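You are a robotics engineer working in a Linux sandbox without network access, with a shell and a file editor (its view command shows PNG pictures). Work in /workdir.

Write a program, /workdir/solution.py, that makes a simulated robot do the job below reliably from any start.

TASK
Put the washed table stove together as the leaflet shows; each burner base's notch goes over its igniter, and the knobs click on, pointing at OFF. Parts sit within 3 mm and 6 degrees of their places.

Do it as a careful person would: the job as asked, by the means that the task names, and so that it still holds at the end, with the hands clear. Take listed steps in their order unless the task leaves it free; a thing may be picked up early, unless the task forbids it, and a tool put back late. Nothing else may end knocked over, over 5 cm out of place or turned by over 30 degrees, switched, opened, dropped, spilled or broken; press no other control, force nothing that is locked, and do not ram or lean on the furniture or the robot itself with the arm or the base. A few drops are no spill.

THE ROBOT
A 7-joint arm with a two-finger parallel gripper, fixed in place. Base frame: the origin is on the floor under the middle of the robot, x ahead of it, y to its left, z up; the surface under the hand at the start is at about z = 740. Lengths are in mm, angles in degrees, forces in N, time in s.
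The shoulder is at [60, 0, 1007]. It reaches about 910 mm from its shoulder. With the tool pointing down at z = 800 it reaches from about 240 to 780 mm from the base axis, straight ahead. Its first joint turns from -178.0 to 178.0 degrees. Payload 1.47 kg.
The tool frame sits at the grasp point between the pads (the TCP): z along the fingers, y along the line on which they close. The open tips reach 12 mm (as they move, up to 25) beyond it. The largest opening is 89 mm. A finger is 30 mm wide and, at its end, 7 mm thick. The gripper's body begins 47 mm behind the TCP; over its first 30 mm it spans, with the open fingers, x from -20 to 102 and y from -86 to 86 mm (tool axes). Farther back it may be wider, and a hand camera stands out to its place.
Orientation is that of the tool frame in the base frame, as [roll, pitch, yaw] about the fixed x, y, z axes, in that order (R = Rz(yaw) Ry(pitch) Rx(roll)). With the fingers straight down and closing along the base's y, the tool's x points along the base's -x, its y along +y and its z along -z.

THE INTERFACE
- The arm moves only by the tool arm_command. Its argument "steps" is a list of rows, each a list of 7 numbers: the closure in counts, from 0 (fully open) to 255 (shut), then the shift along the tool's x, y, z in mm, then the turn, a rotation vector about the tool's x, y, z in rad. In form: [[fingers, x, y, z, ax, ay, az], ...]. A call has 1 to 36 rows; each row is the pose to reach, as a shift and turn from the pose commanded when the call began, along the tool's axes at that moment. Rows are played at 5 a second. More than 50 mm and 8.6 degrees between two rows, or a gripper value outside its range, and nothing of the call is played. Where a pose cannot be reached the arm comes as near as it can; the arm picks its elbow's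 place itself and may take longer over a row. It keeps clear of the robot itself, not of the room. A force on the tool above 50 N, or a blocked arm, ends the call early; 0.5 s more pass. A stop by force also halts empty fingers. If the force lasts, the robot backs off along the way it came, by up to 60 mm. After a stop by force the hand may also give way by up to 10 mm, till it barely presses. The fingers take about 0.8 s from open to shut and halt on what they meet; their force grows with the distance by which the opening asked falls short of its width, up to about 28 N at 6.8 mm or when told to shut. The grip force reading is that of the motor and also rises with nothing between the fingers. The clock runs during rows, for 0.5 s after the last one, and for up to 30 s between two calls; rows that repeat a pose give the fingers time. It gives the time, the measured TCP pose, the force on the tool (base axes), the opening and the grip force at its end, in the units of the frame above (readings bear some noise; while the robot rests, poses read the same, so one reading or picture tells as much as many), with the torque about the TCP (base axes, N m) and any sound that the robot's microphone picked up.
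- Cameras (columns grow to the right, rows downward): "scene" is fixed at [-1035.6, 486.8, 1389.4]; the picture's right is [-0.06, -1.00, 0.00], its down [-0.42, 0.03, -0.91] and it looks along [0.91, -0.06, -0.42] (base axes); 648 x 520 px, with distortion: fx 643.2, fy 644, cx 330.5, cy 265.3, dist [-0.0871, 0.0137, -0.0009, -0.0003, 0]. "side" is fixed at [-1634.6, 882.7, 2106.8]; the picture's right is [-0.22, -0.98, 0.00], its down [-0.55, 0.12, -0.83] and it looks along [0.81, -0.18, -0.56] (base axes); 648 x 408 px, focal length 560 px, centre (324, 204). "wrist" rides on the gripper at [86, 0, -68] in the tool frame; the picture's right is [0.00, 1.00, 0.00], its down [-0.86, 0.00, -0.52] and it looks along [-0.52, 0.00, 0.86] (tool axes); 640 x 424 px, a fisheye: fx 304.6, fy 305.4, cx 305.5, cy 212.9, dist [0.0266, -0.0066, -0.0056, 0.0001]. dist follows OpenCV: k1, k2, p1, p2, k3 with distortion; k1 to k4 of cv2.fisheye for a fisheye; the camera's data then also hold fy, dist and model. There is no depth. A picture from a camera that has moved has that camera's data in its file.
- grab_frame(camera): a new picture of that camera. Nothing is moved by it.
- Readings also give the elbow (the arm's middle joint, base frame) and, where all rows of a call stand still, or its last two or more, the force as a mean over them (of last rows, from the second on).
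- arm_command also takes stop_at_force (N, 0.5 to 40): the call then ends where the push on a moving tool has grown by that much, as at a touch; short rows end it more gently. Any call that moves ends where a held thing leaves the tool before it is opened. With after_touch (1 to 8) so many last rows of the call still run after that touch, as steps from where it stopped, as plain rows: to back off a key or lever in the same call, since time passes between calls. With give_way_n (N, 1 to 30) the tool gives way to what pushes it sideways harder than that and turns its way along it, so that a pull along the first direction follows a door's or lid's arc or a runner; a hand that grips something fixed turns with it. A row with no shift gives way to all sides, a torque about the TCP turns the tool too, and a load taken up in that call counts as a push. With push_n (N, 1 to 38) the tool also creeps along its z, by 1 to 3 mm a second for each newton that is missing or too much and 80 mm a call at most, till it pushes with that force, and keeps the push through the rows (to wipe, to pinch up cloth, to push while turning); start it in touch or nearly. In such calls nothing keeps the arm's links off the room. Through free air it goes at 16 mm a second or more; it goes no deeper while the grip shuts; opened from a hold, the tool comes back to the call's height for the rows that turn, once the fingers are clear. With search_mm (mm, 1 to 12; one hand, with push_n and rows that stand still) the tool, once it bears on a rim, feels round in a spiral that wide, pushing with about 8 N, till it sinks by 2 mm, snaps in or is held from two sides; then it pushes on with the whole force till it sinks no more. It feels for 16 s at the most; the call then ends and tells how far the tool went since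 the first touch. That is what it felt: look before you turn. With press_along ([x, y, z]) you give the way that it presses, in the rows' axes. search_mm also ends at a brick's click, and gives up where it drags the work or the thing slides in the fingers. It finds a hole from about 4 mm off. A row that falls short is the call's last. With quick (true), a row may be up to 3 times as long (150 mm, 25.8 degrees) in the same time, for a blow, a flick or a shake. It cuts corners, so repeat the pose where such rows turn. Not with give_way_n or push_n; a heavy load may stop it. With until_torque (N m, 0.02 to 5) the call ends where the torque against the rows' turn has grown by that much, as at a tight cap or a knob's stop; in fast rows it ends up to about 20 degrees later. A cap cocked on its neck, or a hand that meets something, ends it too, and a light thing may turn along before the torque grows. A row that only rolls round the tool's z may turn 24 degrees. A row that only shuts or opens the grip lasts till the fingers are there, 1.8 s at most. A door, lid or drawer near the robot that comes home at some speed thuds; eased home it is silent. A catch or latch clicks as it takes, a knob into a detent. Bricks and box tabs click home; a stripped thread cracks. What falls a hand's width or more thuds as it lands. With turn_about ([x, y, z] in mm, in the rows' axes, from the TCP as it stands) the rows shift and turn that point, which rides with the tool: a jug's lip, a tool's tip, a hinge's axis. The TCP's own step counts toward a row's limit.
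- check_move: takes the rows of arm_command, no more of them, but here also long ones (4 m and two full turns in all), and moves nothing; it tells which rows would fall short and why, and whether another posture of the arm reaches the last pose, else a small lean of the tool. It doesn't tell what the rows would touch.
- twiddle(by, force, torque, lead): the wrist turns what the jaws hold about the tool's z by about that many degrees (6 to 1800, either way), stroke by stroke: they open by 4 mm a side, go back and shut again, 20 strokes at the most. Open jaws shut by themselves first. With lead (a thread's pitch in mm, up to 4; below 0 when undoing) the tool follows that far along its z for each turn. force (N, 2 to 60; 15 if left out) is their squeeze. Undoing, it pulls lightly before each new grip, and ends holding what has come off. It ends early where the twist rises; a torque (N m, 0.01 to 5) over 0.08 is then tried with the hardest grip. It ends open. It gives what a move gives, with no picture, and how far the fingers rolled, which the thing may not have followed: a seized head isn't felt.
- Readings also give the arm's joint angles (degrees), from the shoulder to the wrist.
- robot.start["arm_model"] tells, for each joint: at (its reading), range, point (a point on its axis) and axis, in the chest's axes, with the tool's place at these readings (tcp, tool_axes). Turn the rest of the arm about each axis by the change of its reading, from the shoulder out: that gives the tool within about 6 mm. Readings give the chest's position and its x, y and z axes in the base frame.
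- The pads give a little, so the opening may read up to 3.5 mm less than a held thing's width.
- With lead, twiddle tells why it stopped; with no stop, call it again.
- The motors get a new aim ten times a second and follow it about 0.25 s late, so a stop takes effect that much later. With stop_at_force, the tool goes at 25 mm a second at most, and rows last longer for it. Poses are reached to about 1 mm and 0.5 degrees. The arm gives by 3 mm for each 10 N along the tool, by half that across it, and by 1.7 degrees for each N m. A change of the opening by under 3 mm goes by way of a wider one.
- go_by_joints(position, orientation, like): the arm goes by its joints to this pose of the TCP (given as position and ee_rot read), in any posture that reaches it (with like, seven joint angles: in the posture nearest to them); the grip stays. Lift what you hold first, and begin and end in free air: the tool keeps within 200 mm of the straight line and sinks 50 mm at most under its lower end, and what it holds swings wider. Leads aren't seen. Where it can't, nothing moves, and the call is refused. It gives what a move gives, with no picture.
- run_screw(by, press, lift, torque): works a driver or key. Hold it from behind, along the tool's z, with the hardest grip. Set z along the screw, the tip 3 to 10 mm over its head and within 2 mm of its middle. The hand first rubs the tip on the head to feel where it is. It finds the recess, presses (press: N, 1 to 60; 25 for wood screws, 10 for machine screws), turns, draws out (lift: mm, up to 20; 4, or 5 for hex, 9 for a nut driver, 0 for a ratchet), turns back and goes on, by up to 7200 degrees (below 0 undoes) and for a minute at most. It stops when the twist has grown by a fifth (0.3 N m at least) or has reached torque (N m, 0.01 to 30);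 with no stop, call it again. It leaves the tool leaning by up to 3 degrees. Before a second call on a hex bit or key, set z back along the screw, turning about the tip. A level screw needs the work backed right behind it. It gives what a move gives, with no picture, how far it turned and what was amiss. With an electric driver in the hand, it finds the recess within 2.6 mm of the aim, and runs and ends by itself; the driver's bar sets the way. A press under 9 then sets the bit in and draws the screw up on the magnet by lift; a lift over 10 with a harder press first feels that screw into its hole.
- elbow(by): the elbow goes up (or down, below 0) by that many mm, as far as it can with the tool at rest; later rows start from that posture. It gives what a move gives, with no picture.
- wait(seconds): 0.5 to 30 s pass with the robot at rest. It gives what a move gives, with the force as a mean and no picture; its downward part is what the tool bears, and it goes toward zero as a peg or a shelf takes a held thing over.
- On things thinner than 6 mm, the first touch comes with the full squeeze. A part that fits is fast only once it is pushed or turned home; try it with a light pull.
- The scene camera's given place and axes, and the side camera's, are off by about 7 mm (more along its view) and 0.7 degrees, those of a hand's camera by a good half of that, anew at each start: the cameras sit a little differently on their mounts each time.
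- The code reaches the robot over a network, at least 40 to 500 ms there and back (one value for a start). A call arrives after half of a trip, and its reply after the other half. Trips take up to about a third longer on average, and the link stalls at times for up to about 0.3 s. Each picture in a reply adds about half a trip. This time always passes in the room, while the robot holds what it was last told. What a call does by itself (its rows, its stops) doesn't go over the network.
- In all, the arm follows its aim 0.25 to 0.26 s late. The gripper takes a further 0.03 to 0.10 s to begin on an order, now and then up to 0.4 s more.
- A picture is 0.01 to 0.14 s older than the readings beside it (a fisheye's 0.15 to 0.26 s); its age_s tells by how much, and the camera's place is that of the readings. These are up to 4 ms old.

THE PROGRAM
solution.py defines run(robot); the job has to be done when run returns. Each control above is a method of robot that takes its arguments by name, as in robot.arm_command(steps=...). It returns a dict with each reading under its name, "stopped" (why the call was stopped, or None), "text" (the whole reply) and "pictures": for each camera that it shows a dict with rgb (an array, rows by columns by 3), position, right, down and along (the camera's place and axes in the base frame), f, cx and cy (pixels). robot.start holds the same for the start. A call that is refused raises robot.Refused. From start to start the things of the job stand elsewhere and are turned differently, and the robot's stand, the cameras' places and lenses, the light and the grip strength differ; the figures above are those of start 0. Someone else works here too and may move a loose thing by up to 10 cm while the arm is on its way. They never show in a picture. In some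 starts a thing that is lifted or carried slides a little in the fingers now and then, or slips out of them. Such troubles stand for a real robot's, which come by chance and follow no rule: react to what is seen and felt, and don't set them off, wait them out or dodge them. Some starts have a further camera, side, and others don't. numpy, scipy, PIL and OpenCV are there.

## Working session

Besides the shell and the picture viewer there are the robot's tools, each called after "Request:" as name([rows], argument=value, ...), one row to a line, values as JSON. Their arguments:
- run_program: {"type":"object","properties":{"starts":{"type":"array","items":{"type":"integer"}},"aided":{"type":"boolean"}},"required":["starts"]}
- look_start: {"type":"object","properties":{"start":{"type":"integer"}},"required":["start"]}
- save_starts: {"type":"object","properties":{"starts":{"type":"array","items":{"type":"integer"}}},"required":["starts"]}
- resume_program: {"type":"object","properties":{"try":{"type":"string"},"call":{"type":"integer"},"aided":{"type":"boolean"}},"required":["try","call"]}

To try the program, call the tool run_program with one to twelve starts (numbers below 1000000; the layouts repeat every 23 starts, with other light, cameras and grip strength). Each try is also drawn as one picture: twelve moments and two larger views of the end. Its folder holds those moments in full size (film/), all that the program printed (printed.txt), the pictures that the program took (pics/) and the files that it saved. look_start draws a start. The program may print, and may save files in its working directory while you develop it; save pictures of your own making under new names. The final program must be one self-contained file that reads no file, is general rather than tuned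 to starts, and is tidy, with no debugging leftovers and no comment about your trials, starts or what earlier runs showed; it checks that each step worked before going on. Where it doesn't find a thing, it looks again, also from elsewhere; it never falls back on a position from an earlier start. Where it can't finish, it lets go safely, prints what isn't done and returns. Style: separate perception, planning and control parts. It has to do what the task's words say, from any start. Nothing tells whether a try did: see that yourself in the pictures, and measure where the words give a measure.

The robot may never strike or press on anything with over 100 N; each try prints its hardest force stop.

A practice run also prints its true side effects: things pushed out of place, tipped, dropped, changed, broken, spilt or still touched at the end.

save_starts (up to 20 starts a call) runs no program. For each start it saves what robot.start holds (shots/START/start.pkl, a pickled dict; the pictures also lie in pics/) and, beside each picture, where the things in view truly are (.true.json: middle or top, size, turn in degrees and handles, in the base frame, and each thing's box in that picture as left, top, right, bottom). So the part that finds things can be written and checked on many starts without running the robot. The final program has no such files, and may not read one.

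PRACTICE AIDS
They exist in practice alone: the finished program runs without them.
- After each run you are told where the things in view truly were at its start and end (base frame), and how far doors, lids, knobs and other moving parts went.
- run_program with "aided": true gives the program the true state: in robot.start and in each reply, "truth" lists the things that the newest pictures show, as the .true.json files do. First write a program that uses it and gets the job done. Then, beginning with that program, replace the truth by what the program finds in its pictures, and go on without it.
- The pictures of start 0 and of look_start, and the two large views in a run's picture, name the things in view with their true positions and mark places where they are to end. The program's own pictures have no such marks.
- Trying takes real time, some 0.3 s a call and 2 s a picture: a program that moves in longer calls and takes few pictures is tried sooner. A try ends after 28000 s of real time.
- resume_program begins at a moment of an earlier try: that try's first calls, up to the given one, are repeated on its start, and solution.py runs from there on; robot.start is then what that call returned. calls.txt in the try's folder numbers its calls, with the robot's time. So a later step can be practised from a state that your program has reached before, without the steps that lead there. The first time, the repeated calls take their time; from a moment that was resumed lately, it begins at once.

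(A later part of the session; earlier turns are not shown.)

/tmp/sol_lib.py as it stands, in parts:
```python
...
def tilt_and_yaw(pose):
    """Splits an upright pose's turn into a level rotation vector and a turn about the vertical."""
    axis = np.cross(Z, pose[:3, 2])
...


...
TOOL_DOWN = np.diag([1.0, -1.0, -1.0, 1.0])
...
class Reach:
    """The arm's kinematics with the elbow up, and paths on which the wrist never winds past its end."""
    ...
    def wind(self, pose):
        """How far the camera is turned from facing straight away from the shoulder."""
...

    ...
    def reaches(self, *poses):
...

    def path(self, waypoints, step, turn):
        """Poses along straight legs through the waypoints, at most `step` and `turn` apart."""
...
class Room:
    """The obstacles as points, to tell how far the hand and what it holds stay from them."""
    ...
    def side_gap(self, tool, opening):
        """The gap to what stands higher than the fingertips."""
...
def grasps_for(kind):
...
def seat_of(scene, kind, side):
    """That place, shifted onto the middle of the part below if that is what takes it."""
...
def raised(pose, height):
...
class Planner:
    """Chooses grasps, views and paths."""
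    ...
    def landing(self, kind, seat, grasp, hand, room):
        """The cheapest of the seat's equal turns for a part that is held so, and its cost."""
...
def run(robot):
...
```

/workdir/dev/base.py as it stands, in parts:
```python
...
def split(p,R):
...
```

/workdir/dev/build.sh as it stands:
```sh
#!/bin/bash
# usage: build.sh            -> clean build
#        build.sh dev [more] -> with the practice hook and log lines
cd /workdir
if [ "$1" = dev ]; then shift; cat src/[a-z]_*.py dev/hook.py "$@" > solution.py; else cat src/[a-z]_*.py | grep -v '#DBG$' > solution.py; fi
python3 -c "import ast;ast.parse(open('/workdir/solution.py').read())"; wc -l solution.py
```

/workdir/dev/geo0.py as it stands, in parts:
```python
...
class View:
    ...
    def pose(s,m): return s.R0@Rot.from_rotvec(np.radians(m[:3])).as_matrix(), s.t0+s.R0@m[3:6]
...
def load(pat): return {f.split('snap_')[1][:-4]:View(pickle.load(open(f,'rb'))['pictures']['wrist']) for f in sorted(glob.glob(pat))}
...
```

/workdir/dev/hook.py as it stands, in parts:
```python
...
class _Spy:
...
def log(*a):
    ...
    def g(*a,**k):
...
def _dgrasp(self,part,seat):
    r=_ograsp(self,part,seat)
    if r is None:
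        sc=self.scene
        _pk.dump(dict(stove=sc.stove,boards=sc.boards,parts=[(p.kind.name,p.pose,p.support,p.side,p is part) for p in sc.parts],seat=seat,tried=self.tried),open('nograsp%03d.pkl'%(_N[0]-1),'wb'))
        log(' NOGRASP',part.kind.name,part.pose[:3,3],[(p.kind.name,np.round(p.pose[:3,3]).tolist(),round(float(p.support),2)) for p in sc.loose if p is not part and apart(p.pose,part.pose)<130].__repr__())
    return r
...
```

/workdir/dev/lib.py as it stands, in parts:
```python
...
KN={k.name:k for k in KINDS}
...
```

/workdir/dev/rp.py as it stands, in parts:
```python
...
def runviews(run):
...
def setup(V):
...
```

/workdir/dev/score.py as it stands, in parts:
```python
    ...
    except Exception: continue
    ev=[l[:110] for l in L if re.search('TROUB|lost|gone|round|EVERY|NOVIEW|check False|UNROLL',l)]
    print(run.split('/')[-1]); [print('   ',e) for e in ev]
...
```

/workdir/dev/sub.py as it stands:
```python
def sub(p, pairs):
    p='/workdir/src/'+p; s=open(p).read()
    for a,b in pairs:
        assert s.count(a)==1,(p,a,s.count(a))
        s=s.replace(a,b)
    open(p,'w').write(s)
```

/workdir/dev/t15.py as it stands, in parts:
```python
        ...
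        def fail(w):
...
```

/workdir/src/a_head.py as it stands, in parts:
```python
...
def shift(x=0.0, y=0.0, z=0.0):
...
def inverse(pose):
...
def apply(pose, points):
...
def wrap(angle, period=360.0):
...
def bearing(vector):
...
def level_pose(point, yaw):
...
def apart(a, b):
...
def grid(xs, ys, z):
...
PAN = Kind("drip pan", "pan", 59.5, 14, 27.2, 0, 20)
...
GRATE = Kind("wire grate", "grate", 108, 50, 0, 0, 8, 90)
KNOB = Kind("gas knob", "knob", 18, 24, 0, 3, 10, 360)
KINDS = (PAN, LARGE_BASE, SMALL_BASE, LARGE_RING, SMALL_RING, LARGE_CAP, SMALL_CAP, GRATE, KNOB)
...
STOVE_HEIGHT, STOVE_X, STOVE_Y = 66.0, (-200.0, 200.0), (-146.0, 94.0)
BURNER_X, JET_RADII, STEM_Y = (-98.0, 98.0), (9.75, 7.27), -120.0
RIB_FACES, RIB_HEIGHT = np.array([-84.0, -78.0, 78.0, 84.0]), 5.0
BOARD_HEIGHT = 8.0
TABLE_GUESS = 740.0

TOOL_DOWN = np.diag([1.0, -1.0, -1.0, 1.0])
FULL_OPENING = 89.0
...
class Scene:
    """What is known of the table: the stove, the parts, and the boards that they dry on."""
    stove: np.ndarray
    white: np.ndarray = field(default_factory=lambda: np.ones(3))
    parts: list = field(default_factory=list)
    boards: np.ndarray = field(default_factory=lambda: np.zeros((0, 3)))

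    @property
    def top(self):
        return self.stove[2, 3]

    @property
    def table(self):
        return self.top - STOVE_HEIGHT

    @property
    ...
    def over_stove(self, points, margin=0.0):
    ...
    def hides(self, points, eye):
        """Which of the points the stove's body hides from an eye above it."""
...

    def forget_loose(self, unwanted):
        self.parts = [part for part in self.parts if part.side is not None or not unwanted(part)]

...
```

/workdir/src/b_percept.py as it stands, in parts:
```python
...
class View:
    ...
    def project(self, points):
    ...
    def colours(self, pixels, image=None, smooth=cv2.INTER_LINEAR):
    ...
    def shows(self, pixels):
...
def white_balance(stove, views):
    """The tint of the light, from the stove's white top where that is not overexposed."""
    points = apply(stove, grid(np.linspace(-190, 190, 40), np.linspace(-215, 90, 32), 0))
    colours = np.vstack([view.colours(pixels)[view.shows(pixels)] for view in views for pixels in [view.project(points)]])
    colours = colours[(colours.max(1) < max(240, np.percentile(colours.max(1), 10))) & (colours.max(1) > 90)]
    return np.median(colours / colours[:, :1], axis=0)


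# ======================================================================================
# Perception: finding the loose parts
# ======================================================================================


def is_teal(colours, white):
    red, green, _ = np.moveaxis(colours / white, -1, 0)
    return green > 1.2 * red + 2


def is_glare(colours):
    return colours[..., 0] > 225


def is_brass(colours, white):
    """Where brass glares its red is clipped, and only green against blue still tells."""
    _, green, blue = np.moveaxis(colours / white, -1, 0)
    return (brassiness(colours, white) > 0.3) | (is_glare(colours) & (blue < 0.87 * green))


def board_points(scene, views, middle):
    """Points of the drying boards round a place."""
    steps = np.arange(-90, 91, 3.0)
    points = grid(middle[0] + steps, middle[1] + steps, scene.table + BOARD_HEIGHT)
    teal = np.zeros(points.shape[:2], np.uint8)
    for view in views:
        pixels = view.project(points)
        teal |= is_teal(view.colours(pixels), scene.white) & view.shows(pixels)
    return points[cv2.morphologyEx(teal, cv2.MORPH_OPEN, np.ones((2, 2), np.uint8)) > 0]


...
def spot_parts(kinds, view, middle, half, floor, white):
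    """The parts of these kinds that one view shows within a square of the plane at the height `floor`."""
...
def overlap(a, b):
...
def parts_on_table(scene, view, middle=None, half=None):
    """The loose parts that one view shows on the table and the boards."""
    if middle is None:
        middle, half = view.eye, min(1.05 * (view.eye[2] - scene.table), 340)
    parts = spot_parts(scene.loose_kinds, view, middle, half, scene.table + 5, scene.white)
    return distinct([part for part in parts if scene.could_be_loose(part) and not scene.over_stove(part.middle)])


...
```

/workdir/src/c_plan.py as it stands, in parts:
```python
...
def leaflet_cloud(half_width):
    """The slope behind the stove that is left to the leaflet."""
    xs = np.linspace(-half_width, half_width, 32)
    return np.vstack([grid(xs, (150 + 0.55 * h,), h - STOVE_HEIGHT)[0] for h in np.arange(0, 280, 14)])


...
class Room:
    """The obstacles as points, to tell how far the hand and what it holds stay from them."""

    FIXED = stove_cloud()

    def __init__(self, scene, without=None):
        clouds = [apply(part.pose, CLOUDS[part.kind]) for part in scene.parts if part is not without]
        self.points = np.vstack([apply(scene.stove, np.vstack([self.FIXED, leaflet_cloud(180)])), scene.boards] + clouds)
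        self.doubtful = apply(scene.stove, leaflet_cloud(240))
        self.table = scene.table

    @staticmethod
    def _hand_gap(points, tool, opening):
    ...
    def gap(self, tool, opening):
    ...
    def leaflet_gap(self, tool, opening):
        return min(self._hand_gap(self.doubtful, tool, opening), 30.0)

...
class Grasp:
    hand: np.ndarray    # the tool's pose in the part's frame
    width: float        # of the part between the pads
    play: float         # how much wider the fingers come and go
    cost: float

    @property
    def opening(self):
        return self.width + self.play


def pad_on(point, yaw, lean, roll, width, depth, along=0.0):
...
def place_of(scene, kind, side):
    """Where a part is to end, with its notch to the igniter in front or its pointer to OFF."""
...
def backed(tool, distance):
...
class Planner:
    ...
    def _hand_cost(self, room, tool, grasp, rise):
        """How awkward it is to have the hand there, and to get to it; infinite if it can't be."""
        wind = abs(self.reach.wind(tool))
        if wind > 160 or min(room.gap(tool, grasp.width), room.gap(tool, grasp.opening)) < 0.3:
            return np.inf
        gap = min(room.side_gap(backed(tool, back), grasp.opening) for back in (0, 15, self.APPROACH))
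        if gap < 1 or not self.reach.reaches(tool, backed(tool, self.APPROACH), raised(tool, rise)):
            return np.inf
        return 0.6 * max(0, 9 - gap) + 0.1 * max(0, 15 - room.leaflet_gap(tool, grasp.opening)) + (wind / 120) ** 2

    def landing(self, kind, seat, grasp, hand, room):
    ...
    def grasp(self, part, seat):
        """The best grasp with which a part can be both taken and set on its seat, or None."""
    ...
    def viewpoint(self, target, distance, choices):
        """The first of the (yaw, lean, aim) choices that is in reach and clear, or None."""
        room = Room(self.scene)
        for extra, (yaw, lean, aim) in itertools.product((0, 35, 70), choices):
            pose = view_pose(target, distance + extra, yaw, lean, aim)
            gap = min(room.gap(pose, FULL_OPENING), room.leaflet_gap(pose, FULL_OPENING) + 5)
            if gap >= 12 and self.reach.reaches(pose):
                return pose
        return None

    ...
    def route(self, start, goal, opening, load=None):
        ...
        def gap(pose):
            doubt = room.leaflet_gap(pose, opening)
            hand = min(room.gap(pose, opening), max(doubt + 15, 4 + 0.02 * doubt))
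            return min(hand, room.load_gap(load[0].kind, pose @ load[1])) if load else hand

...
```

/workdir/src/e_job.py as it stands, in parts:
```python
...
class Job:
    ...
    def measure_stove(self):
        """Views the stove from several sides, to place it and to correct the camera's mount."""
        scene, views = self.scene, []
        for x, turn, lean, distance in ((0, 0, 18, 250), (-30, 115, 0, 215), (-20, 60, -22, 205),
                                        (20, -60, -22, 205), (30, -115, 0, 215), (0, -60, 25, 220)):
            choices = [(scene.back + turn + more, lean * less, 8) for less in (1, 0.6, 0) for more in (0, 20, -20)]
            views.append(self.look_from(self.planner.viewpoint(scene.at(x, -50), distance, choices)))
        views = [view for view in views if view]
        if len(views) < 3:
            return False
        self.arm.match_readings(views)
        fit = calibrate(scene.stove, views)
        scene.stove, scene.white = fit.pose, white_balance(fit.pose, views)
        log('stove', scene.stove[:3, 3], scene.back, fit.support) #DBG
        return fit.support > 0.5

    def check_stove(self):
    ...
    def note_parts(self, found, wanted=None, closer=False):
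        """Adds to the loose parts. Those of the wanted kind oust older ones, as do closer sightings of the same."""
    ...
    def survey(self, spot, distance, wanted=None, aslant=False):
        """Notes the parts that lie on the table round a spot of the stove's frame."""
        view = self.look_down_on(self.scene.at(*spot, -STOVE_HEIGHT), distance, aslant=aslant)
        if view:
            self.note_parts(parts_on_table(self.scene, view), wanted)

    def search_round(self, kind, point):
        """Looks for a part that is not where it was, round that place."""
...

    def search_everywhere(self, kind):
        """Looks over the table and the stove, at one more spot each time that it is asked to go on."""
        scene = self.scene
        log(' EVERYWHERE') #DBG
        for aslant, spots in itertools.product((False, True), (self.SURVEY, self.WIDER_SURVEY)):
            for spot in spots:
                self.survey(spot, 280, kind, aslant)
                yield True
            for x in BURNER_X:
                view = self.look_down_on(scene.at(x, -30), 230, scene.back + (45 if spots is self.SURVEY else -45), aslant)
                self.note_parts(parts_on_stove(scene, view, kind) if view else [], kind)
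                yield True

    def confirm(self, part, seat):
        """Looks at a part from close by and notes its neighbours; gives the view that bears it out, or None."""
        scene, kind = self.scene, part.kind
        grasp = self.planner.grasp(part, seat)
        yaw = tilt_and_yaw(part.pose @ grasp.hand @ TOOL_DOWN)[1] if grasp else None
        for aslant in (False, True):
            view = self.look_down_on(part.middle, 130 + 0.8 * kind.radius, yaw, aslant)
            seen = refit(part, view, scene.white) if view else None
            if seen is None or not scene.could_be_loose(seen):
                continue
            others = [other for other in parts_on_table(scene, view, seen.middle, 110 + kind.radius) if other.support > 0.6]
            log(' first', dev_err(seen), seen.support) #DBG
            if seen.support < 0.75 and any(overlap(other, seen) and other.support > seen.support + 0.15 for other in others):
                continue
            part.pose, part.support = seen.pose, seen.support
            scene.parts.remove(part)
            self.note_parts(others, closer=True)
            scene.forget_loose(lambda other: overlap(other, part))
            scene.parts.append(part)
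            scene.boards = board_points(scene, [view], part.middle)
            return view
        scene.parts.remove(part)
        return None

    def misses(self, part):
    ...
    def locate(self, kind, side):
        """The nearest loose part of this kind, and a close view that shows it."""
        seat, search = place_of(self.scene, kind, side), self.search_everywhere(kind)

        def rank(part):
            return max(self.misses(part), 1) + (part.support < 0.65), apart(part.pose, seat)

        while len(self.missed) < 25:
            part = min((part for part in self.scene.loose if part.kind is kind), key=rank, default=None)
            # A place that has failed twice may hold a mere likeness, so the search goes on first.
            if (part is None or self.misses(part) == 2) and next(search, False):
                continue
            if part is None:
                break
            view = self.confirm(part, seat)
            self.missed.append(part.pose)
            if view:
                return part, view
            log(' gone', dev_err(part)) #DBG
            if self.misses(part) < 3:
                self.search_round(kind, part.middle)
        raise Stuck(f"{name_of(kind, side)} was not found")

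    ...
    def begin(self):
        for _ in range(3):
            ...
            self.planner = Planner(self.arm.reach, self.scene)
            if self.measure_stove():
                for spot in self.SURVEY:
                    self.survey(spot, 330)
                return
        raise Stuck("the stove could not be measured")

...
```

View /workdir/pics/show.png

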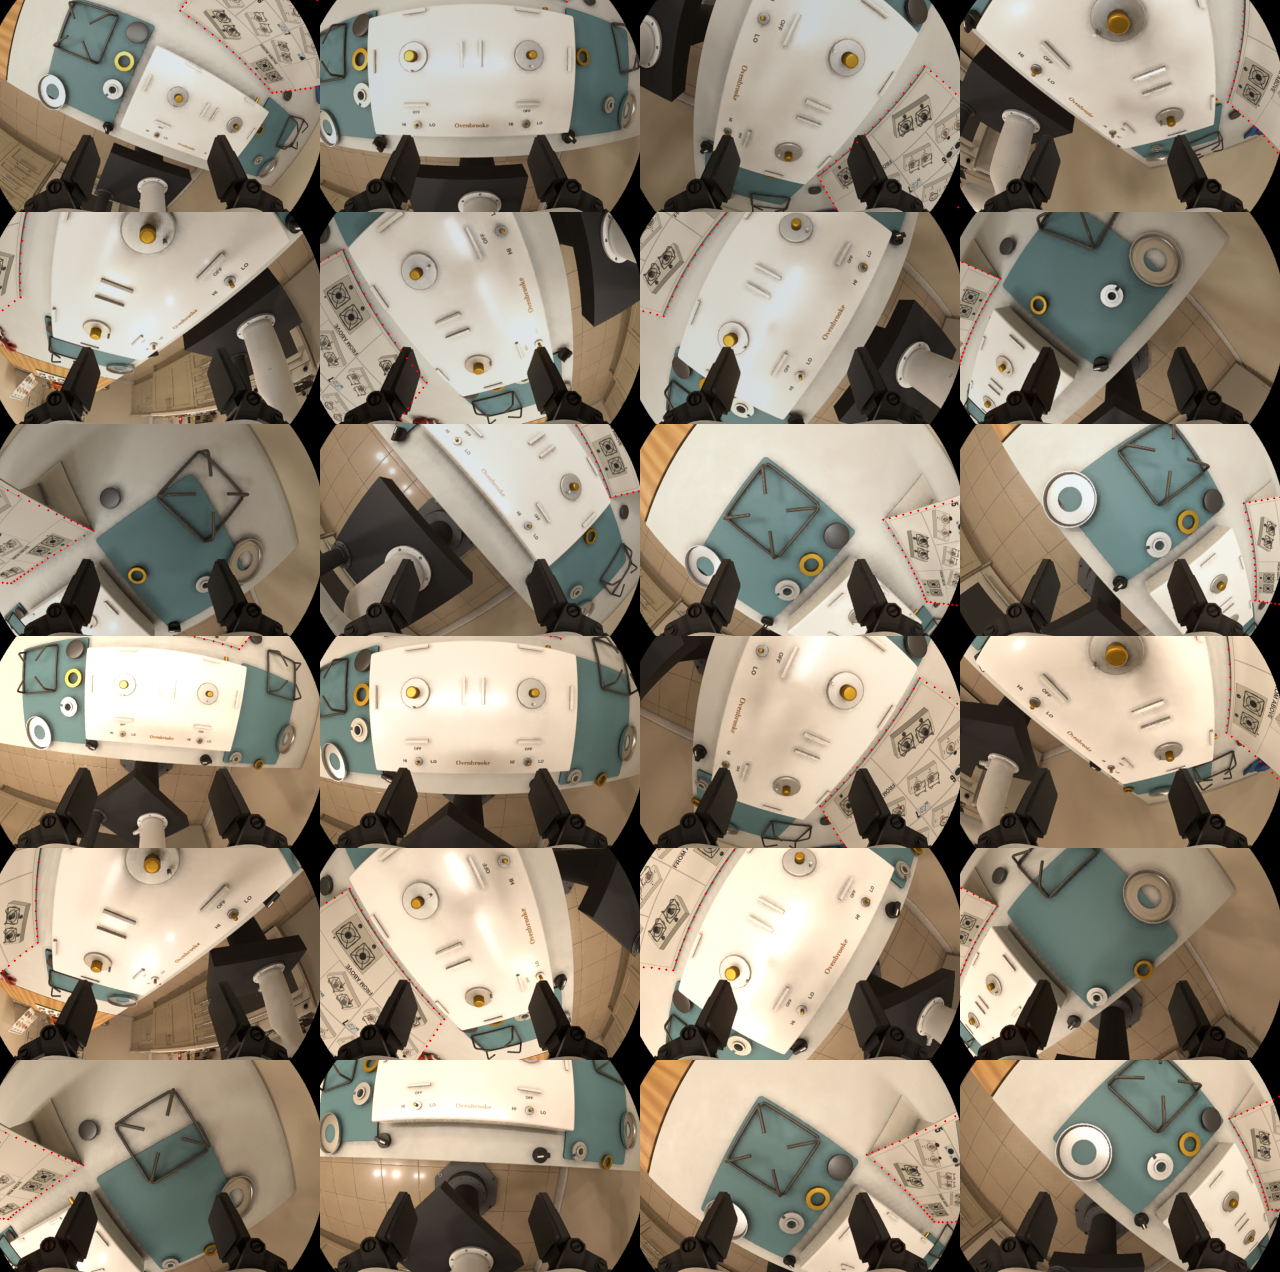

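```bash
cd /workdir; python3 - <<'EOF'
import sys; sys.path.insert(0,'/workdir/dev')
from sub import sub
sub('a_head.py',[
("""BOARD_HEIGHT = 8.0
""","""BOARD_HEIGHT = 8.0
# The leaflet is a card stand behind the stove; its frame is at the middle of its front edge.
LEAFLET_HALF, LEAFLET_HEIGHT, LEAFLET_SLOPE = 210.0, 265.0, 0.5
"""),
("""    boards: np.ndarray = field(default_factory=lambda: np.zeros((0, 3)))
""","""    boards: np.ndarray = field(default_factory=lambda: np.zeros((0, 3)))
    leaflet: np.ndarray = None
"""),
("""What is known of the table: the stove, the parts, and the boards that they dry on.""",
"""What is known of the table: the stove, the parts, the boards that they dry on, and the leaflet."""),
])
sub('b_percept.py',[
("""    return np.median(colours / colours[:, :1], axis=0)
""","""    return np.median(colours / colours[:, :1], axis=0)


def edge_share(scene, views, poses, points, across):
    \"\"\"For each pose, how much of a line through these points of its frame lies on edges in the views.\"\"\"
    world = np.einsum("pij,nj->pni", poses[:, :3, :3], points) + poses[:, None, :3, 3]
    step = (poses[:, :3, :3] @ across)[:, None]
    total, count = 0.0, 0.5 * len(points)
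    for view in views:
        inside, outside = (view.project(world + way * step) for way in (-1, 1))
        shown = view.shows(inside) & ~scene.hides(world, view.eye)
        change = (view.colours(outside) - view.colours(inside)).mean(-1)
        total += np.abs((shown * change / (np.abs(change) + 8)).sum(1))
        count += shown.sum(1)
    return total / count


def find_leaflet(scene, views):
    \"\"\"The leaflet's pose, from its front edge and then its two sides; None if they don't show.\"\"\"
    ys, yaws, xs = np.arange(115, 280, 2.0), np.arange(-24, 24, 0.75), np.arange(-110, 110, 1.5)
    fronts = np.array([scene.stove @ level_pose((0, y, -STOVE_HEIGHT), yaw) for y in ys for yaw in yaws])
    scores = edge_share(scene, views, fronts, grid(np.linspace(-160, 160, 16), (0,), 1)[0], 2 * Y)
    scores = scores.reshape(len(ys), -1).astype(np.float32)
    peaks = np.flatnonzero(scores >= cv2.dilate(scores, np.ones((5, 5), np.uint8)))
    side = np.outer(np.linspace(10, 160, 10), (0, LEAFLET_SLOPE, 1))
    best = 0.0, None
    for peak in sorted(peaks, key=lambda index: -scores.flat[index])[:8]:
        poses = np.array([fronts[peak] @ shift(x) for x in xs])
        sides = sum(edge_share(scene, views, poses, side + way * LEAFLET_HALF * X, 2 * X) for way in (-1, 1))
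        best = max(best, ((scores.flat[peak] + sides.max()) / 3, poses[sides.argmax()]), key=lambda pair: pair[0])
    return best #DBG2
    return best[1] if best[0] > 0.3 else None
""")])
EOF
cd dev; cat > t37.py <<'EOF'
from rp import *
from multiprocessing import Pool
L=pickle.load(open('layouts.pkl','rb'))
def f(run):
    s=int(run.split('start')[1])%23
    V=runviews(os.path.basename(run)); sc,ns=setup(V)
    vs=[V[n] for n in sorted(V)[1:] if n<=ns[4]][-11:]
    t=time.time(); sco,P=find_leaflet(sc,vs); t=time.time()-t
    lf=[t for t in L[s].values() if 'leaflet' in t['name']]
    if lf: E=inverse(level_pose((*lf[0]['centre'][:2],740),lf[0]['yaw'])@shift(y=-96.5))@P; e=(np.round(E[:2,3]).tolist(),round(bearing(E[:3,0]),1))
    else: e=('abs',np.round(apply(P,(0,96.5,0))[:2]).tolist(),round(bearing(P[:3,0])))
    return run[-8:],round(float(sco),2),e,round(t,1)
if __name__=='__main__':
    for r in Pool(os.cpu_count()).map(f,sorted(sum((glob.glob('/workdir/runs/'+p+'*') for p in sys.argv[1:]),[]))): print(*r)
EOF
python3 t37.py 026 027
```

```text
start115 0.46 ('abs', [540.0, 667.0], -40) 0.8
start116 0.51 ([0.0, -2.0], -0.5) 0.8
start117 0.44 ([-2.0, -1.0], 0.1) 0.8
start118 0.56 ([0.0, 1.0], 0.2) 0.8
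start119 0.41 ([1.0, -1.0], 0.2) 0.7
start120 0.47 ('abs', [598.0, 587.0], -43) 0.8
start121 0.51 ([1.0, -1.0], 0.3) 0.7
start122 0.45 ([2.0, -0.0], -0.1) 0.8
start123 0.47 ([-2.0, 4.0], 0.4) 0.8
start124 0.47 ([-1.0, 4.0], -0.3) 0.7
start125 0.48 ([-2.0, 5.0], 0.1) 0.8
start126 0.47 ([1.0, 1.0], -0.2) 0.8
start127 0.48 ([2.0, -1.0], 0.1) 0.8
start128 0.5 ([0.0, 5.0], -0.1) 1.1
start129 0.45 ('abs', [633.0, 586.0], -46) 0.9
start130 0.51 ([-2.0, 0.0], -0.4) 0.9
start131 0.5 ([-1.0, 3.0], -0.6) 1.0
start132 0.46 ([1.0, -4.0], -0.6) 1.0
start133 0.48 ([-2.0, 1.0], 0.4) 0.9
start134 0.42 ([2.0, -3.0], 0.3) 0.8
start135 0.48 ([1.0, 4.0], 0.3) 0.8
start136 0.54 ([2.0, 5.0], 0.0) 1.1
start137 0.43 ([6.0, -2.0], -0.5) 0.8
```

```bash
cd /workdir/dev; python3 t37.py 018 020 021 022 024 | awk '{printf "%s | ", $0} END {print ""}' | cut -c1-2200; cd ..; python3 - <<'EOF'
import sys; sys.path.insert(0,'/workdir/dev')
from sub import sub
sub('b_percept.py',[("""    return best #DBG2
""","""    log('leaflet', best[0], (inverse(scene.stove) @ best[1])[:3, 3], wrap(bearing(best[1][:3, 1]) - scene.back)) #DBG
""")])
sub('a_head.py',[
("""    @property
    def loose_kinds(self):
        done = Counter(part.kind for part in self.parts if part.side is not None)
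        return [kind for kind in KINDS if done[kind] < (2 if kind in (PAN, GRATE, KNOB) else 1)]
""","""    def still_loose(self, kind):
        \"\"\"How many parts of this kind have yet to be put in place.\"\"\"
        done = sum(part.kind is kind and part.side is not None for part in self.parts)
        return (2 if kind in (PAN, GRATE, KNOB) else 1) - done

    def side_of(self, point):
        return int(apply(inverse(self.stove), point)[0] > 0)
"""),
("""    def forget_loose(self, unwanted):
""","""    def is_dubious(self, part):
        \"\"\"Whether a loose part may be a mere likeness; a bare burner looks much like a base.\"\"\"
        return part.support < (0.85 if self.over_stove(part.middle) else 0.65)

    def forget_loose(self, unwanted):
"""),
])
sub('b_percept.py',[
("""    parts = spot_parts(scene.loose_kinds, view, middle,""","""    parts = spot_parts(list(filter(scene.still_loose, KINDS)), view, middle,"""),
])
sub('c_plan.py',[
("""    \"\"\"The slope behind the stove that is left to the leaflet.\"\"\"
    xs = np.linspace(-half_width, half_width, 32)
    return np.vstack([grid(xs, (150 + 0.55 * h,), h - STOVE_HEIGHT)[0] for h in np.arange(0, 280, 14)])
""","""    \"\"\"The leaflet's sloping face and its two sides, in its own frame.\"\"\"
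    xs, depth = np.linspace(-half_width, half_width, 32), LEAFLET_SLOPE * LEAFLET_HEIGHT
    points = []
    for z in np.linspace(0, LEAFLET_HEIGHT, 20):
        points += [grid(xs, (LEAFLET_SLOPE * z,), z), grid(xs[[0, -1]], np.arange(LEAFLET_SLOPE * z, depth, 20), z)]
    return np.vstack([each.reshape(-1, 3) for each in points])
"""),
("""    \"\"\"The obstacles as points, to tell how far the hand and what it holds stay from them.\"\"\"
""","""    \"\"\"The obstacles as points, to tell how far the hand and what it holds stay from them.

    The leaflet's sides are known less well, so they count as a margin to keep to, not as a wall.\"\"\"
"""),
("""        self.points = np.vstack([apply(scene.stove, np.vstack([self.FIXED, leaflet_cloud(180)])), scene.boards] + clouds)
        self.doubtful = apply(scene.stove, leaflet_cloud(240))
""","""        leaflet, doubt = scene.leaflet, 0.0
        if leaflet is None:
            leaflet, doubt = scene.stove @ shift(y=155, z=-STOVE_HEIGHT), 20.0
        clouds += [apply(scene.stove, self.FIXED), apply(leaflet, leaflet_cloud(LEAFLET_HALF - 15 - doubt)), scene.boards]
        self.points = np.vstack(clouds)
        self.margin = apply(leaflet, leaflet_cloud(LEAFLET_HALF + doubt))
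"""),
("self._hand_gap(self.doubtful,","self._hand_gap(self.margin,"),
("""        return 0.6 * max(0, 9 - gap) + 0.1 * max(0, 15 - room.leaflet_gap(tool, grasp.opening)) + (wind / 120) ** 2
""","""        margin = min(room.leaflet_gap(pose, grasp.opening) for pose in (tool, backed(tool, self.APPROACH)))
        return 0.6 * max(0, 9 - gap) + 0.4 * max(0, 15 - margin) + (wind / 120) ** 2
"""),
("room.leaflet_gap(pose, FULL_OPENING) + 5)","room.leaflet_gap(pose, FULL_OPENING))"),
("""            doubt = room.leaflet_gap(pose, opening)
            hand = min(room.gap(pose, opening), max(doubt + 15, 4 + 0.02 * doubt))
""","""            margin = room.leaflet_gap(pose, opening)
            hand = min(room.gap(pose, opening), max(margin, 4 + 0.02 * margin))
"""),
])
sub('e_job.py',[
("""        \"\"\"Views the stove from several sides, to place it and to correct the camera's mount.\"\"\"
""","""        \"\"\"Places the stove and corrects the camera's mount; gives the views that did it, or none.\"\"\"
"""),
("""        if len(views) < 3:
            return False
""","""        if len(views) < 3:
            return []
"""),
("""        return fit.support > 0.5
""","""        return views if fit.support > 0.5 else []
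"""),
("""        \"\"\"Notes the parts that lie on the table round a spot of the stove's frame.\"\"\"
""","""        \"\"\"Notes the parts that lie on the table round a spot of the stove's frame; gives the view.\"\"\"
"""),
("""            self.note_parts(parts_on_table(self.scene, view), wanted)
""","""            self.note_parts(parts_on_table(self.scene, view), wanted)
        return view
"""),
("""    def search_everywhere(self, kind):
""","""    def search_everywhere(self, kind, side):
"""),
("""            for spot in spots:
                self.survey(spot, 280, kind, aslant)
""","""            for spot in sorted(spots, key=lambda spot: -np.sign(spot[0] * BURNER_X[side])):
                self.survey(spot, 280, kind, aslant)
"""),
("""            scene.forget_loose(lambda other: overlap(other, part))
""","""            scene.forget_loose(lambda other: overlap(other, part) or scene.over_stove(other.middle) and scene.is_dubious(other))
"""),
("""        \"\"\"The nearest loose part of this kind, and a close view that shows it.\"\"\"
        seat, search = place_of(self.scene, kind, side), self.search_everywhere(kind)

        def rank(part):
            return max(self.misses(part), 1) + (part.support < 0.65), apart(part.pose, seat)

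        while len(self.missed) < 25:
            part = min((part for part in self.scene.loose if part.kind is kind), key=rank, default=None)
            # A place that has failed twice may hold a mere likeness, so the search goes on first.
            if (part is None or self.misses(part) == 2) and next(search, False):
                continue
""","""        \"\"\"The loose part of this kind, of two the one on the burner's side, and a close view that shows it.\"\"\"
        scene = self.scene
        seat, search = place_of(scene, kind, side), self.search_everywhere(kind, side)

        def is_twin(part):
            return scene.still_loose(kind) > 1 and scene.side_of(part.middle) != side

        def rank(part):
            return max(self.misses(part), 1) + scene.is_dubious(part) + 1.5 * is_twin(part), apart(part.pose, seat)

        while len(self.missed) < 25:
            known = [part for part in scene.loose if part.kind is kind]
            part = min(known, key=rank, default=None)
            # A place that has failed twice may hold a mere likeness, so the search goes on first.
            if (part is None or self.misses(part) == 2 or is_twin(part) and len(known) == 1) and next(search, False):
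                continue
"""),
("""            if self.measure_stove():
                for spot in self.SURVEY:
                    self.survey(spot, 330)
                return
""","""            views = self.measure_stove()
            if views:
                views += filter(None, [self.survey(spot, 330) for spot in self.SURVEY])
                self.scene.leaflet = find_leaflet(self.scene, views)
                return
"""),
])
s=open('/workdir/dev/hook.py').read().replace("dict(stove=sc.stove,","dict(stove=sc.stove,leaflet=sc.leaflet,"); open('/workdir/dev/hook.py','w').write(s)
EOF
grep -n 'loose_kinds\|Counter' src/*.py; cat dev/t15.py
```

```text
src/a_head.py:8:from collections import Counter
src/e_job.py:489:        attempts = Counter()
from lib import *
from t14 import truth
# dry run of all planning on true and perturbed layouts
def make(s,rng,jit):
    T=truth(s); st=[t for t in T if t['name']=='table stove'][0]
    sc=Scene(level_pose((*st['centre'][:2],806),st['yaw'])@shift(y=19.5))
    B={}
    for t in T:
        if 'board' in t['name']: B[t['name'][0]]=level_pose(t['centre'],t['yaw'])
    I=inverse(sc.stove); yb=apply(I,next(iter(B.values()))[:3,3])[1] if B else -24
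    B.setdefault('l',sc.stove@shift(-355,yb,-62)); B.setdefault('s',sc.stove@shift(355,yb,-62))
    g=grid(np.arange(-131,131.1,3),np.arange(-161,161.1,3),4).reshape(-1,3); pts=np.vstack([apply(b,g) for b in B.values()])
    def settle(k,xy,yaw):
        # rest on table, board or its edge
        foot=74 if k is GRATE else 0.75*k.radius if k is PAN else k.radius
        for b in B.values():
            l=apply(inverse(b),(*xy,744)); o=np.abs(l[:2])-(131,161); d=o.max()
            if d<0 and (k is not GRATE or d<-25 or True): return level_pose((*xy,748),yaw)
            if d<foot:
                ax=int(o.argmax()); out=b[:3,ax]*np.sign(l[ax]); a=np.degrees(np.arctan2(8,d+foot))
                return shift(*xy,740+foot*np.sin(np.radians(a)))@spin(np.cross(Z,out)*a)@spin(Z*yaw)
        return level_pose((*xy,740),yaw)
    for t in T:
        if t['name'] in KN:
            k=KN[t['name']]; yaw=t['yaw']+{'base':-90,'knob':90}.get(k.family,0)
            if jit and k.family in('base','knob'): yaw=rng.uniform(0,360)
            sc.parts.append(Part(k,settle(k,t['centre'][:2],yaw)))
    return sc,pts,settle
def free(sc,p,pose):
    l=apply(inverse(sc.stove),pose[:3,3]); r=p.kind.radius
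    if l[1]-min(r,40)<-232 or abs(l[0])>520 or l[1]>230: return False
    c=apply(pose,CLOUDS[p.kind])
    if sc.over_stove(c,8).any(): return False
    lc=apply(inverse(sc.stove),c)
    if ((np.abs(lc[:,0])<200)&(lc[:,1]>90)).any(): return False
    return all(apart(pose,q.pose)>(r if p.kind is not GRATE else 95)+(q.kind.radius if q.kind is not GRATE else 95)+6 for q in sc.loose if q is not p)
def dry(s,seed):
    rng=np.random.default_rng(seed*100+s); sc,pts,settle=make(s,rng,seed>0)
    S=pickle.load(open(f'/workdir/shots/{s}/start.pkl','rb')); P=Planner(Reach(S),sc); bad=[]
    at=tool_pose(sc.at(0,-40,170),P.reach.azimuth(sc.at(0,-40)))
    for k,side in STEPS:
        seat=seat_of(sc,k,side); c=[p for p in sc.loose if p.kind is k]; p=min(c,key=lambda p:apart(p.pose,seat)); moved=False
        if seed and rng.random()<0.5:
            for _ in range(40):
                pose=settle(k,(p.pose[:3,3]+radial(rng.uniform(0,360))*rng.uniform(20,100))[:2],tilt_and_yaw(p.pose)[1])
                if free(sc,p,pose): p.pose=pose; moved=True; break
        def fail(w):
            l=apply(inverse(sc.stove),p.pose[:3,3]); bad.append('%s:%s%d%s(%.0f,%.0f t%.0f r%.0f)'%(w,k.family,side,'*'*moved,l[0],l[1],tilt_of(p.pose),np.linalg.norm((p.pose[:3,3]-P.reach.shoulder)[:2])))
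            pickle.dump((s,sc,p,side,at),open('/tmp/fail_%d_%d_%s%d.pkl'%(s,seed,k.family,side),'wb'))
        sc.boards=pts[(np.abs(pts-p.middle)[:,:2]<90).all(1)]
        g=P.grasp(p,seat); land=seat
        v=P.overhead(p.middle,130+0.8*k.radius,tilt_and_yaw(p.pose@g.hand@TOOL_DOWN)[1] if g else None)
        if v is None: fail('view')
        elif P.route(at,v,89) is None: fail('toview')
        else: at=v
        if g is None: fail('GRASP')
        else:
            if P.route(at,backed(p.pose@g.hand,40),89) is None: fail('toapp')
            land=P.landing(k,seat,g,g.hand,Room(sc,p))[1]
            if P.route(raised(p.pose@g.hand,k.lead_in+12),raised(land@g.hand,k.lead_in+15),g.width,(p,inverse(g.hand))) is None: fail('CARRY')
            at=backed(land@g.hand,40)
        p.side=side; p.pose=land
        v=P.overhead(p.middle,125+0.8*k.radius,tilt_and_yaw(at@TOOL_DOWN)[1])
        if v is None or P.route(at,v,89) is None: fail('insp')
        else: at=v
    return bad
if __name__=='__main__':
    for seed in map(int,sys.argv[2:]):
        for s in range(int(sys.argv[1]),23,2):
            t0=time.time(); b=dry(s,seed)
            if b: print(seed,s,'%.0fs'%(time.time()-t0),' '.join(b),flush=True)multiprocessing.pool.RemoteTraceback: 
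"""
Traceback (most recent call last):
  File "/workdir/dev/t37.py", line 6, in f
    V=runviews(os.path.basename(run)); sc,ns=setup(V)
                                             ~~~~~^^^
  File "/workdir/dev/rp.py", line 19, in setup
    cal=[V[n] for n in ns[i+1:i+7]]
                          ^
UnboundLocalError: cannot access local variable 'i' where it is not associated with a value
"""

The above exception was the direct cause of the following exception:

Traceback (most recent call last):
  File "/workdir/dev/t37.py", line 14, in <module>
    for r in Pool(os.cpu_count()).map(f,sorted(sum((glob.glob('/workdir/runs/'+p+'*') for p in sys.argv[1:]),[]))): print(*r)
             ~~~~~~~~~~~~~~~~~~~~~~~~^^^^^^^^^^^^^^^^^^^^^^^^^^^^^^^^^^^^^^^^^^^^^^^^^^^^^^^^^^^^^^^^^^^^^^^^^^^^^
UnboundLocalError: cannot access local variable 'i' where it is not associated with a value
```

```bash
cd /workdir/dev; nproc; df -h /workdir | tail -1; python3 - <<'EOF'
s=open('t15.py').read()
s=s.replace("    return sc,pts,settle\n","""    L=pickle.load(open('/workdir/dev/layouts.pkl','rb'))[s]; lf=[t for t in L.values() if 'leaflet' in t['name']]
    c,y=(lf[0]['centre'][:2],lf[0]['yaw']) if lf else {0:((536,663),-39),5:((596,589),-43),14:((634,587),-46)}[s]
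    sc.leaflet=level_pose((*c,740),y)@shift(y=-96.5)
    return sc,pts,settle
""")
s=s.replace("    if ((np.abs(lc[:,0])<200)&(lc[:,1]>90)).any(): return False\n","    lc=apply(inverse(sc.leaflet),c)\n    if ((np.abs(lc[:,0])<225)&(lc[:,1]>-15)).any(): return False\n")
s=s.replace("""        else:
            if P.route(at,backed""","""        else:
            m=min(Room(sc,p).leaflet_gap(backed(p.pose@g.hand,b),g.opening) for b in (0,20,40))
            if m<6: fail('margin%.0f'%m)
            if P.route(at,backed""")
s=s.replace("""def dry(s,seed):""","""_route=Planner.route; LOW=[]
def route(self,a,b,o,load=None):
    w=_route(self,a,b,o,load)
    if w:
        R=Room(self.scene); m=min(R.leaflet_gap(q,o) for q in self.reach.path([a]+w,15,10))
        if m<4: LOW.append('path%.0f'%m)
    return w
Planner.route=route
def dry(s,seed):
    LOW.clear()""").replace("    return bad\n","    return bad+LOW\n")
open('t15.py','w').write(s)
EOF
(timeout 570 python3 t15.py 0 0 1 2 3 > /tmp/a.txt 2>&1 & timeout 570 python3 t15.py 1 0 1 2 3 > /tmp/b.txt 2>&1; wait); cat /tmp/a.txt /tmp/b.txt
```

```text
2
/dev/vda        252G  6.6G   75G   9% /
0 20 14s margin-0:cap1(263,212 t0 r771) path-1
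1 8 22s GRASP:grate1*(426,206 t3 r893)
1 20 16s margin1:cap1*(288,229 t0 r795)
2 2 21s GRASP:cap0*(-332,185 t9 r844)
2 4 14s GRASP:ring1*(162,-187 t0 r312)
2 20 14s GRASP:base1*(203,-183 t12 r385) margin-0:cap1(263,212 t0 r771) path-1
```

```bash
cd /workdir/dev; cat > t38.py <<'EOF'
from lib import *
import sol_lib
for f in sys.argv[1:]:
    s,sc,p,side,at=pickle.load(open('/tmp/fail_%s.pkl'%f,'rb'))
    p.kind=KN[p.kind.name]
    for q in sc.parts: q.kind=KN[q.kind.name]
    S=pickle.load(open(f'/workdir/shots/{s}/start.pkl','rb')); P=Planner(Reach(S),sc); room=Room(sc,p); seat=seat_of(sc,p.kind,side)
    why=Counter(); rise=max(30.0, sc.top + 20 - p.pose[2, 3])
    for g in grasps_for(p.kind):
        t=p.pose@g.hand
        if min(room.gap(t,g.width),room.gap(t,g.opening))<0.3: why['gap']+=1
        elif min(room.side_gap(backed(t,b),g.opening) for b in (0,15,40))<1: why['side']+=1
        elif abs(P.reach.wind(t))>160: why['wind']+=1
        elif not P.reach.reaches(t): why['reach']+=1
        elif not P.reach.reaches(backed(t,40)): why['reach back']+=1
        elif not P.reach.reaches(raised(t,rise)): why['reach rise']+=1
        elif P.landing(p.kind,seat,g,g.hand,room)[1] is None: why['land']+=1
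        else: why['ok']+=1
    g=P.grasp(p,seat)
    print(f,dict(why),'near',[(q.kind.name,round(apart(q.pose,p.pose))) for q in sc.loose if q is not p and apart(q.pose,p.pose)<q.kind.radius+70], None if g is None else (tilt_and_yaw(inverse(sc.stove)@p.pose@g.hand@TOOL_DOWN),room.leaflet_gap(p.pose@g.hand,g.opening),room.gap(p.pose@g.hand,g.opening)))
EOF
python3 t38.py 8_1_grate1 2_2_cap0 4_2_ring1 20_2_base1 20_0_cap1; grep -n "LOW = \|HIGH = " ../src/c_plan.py; python3 -c "
import pickle; print(pickle.load(open('/workdir/shots/0/start.pkl','rb'))['arm_model']['range'])"
```

```text
8_1_grate1 {'reach': 198, 'wind': 2} near [] None
2_2_cap0 {'gap': 90, 'side': 21, 'reach': 273, 'wind': 48} near [('wire grate', 140)] None
4_2_ring1 {'gap': 412, 'reach': 20} near [('gas knob', 51)] None
20_2_base1 {'gap': 432} near [('gas knob', 54)] None
20_0_cap1 {'gap': 348, 'reach': 64, 'wind': 2, 'ok': 10, 'reach rise': 4, 'side': 4} near [('wire grate', 160)] ((array([24.25, 14.  , -0.  ]), 119.99999999999999), -0.4013545598925594, 13.35038241192683)
16:    LOW = np.array([-170, -75, -1, 36, -75, 14, -164])
17:    HIGH = np.array([170, 100, 1, 166, 75, 140, 164])
[[-175.0, 175.0], [-116.0, 118.0], [-175.0, 175.0], [-3.0, 181.0], [-175.0, 175.0], [-95.0, 178.0], [-175.0, 175.0]]
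```

```bash
cd /workdir; sed -i "s/'TROUB|lost|gone|round|EVERY|NOVIEW|check False|UNROLL'/'TROUB|lost|gone|round|EVERY|NOVIEW|check False|UNROLL|NOGRASP|leaflet'/" dev/score.py; dev/build.sh dev
```

```text
2134 solution.py
```

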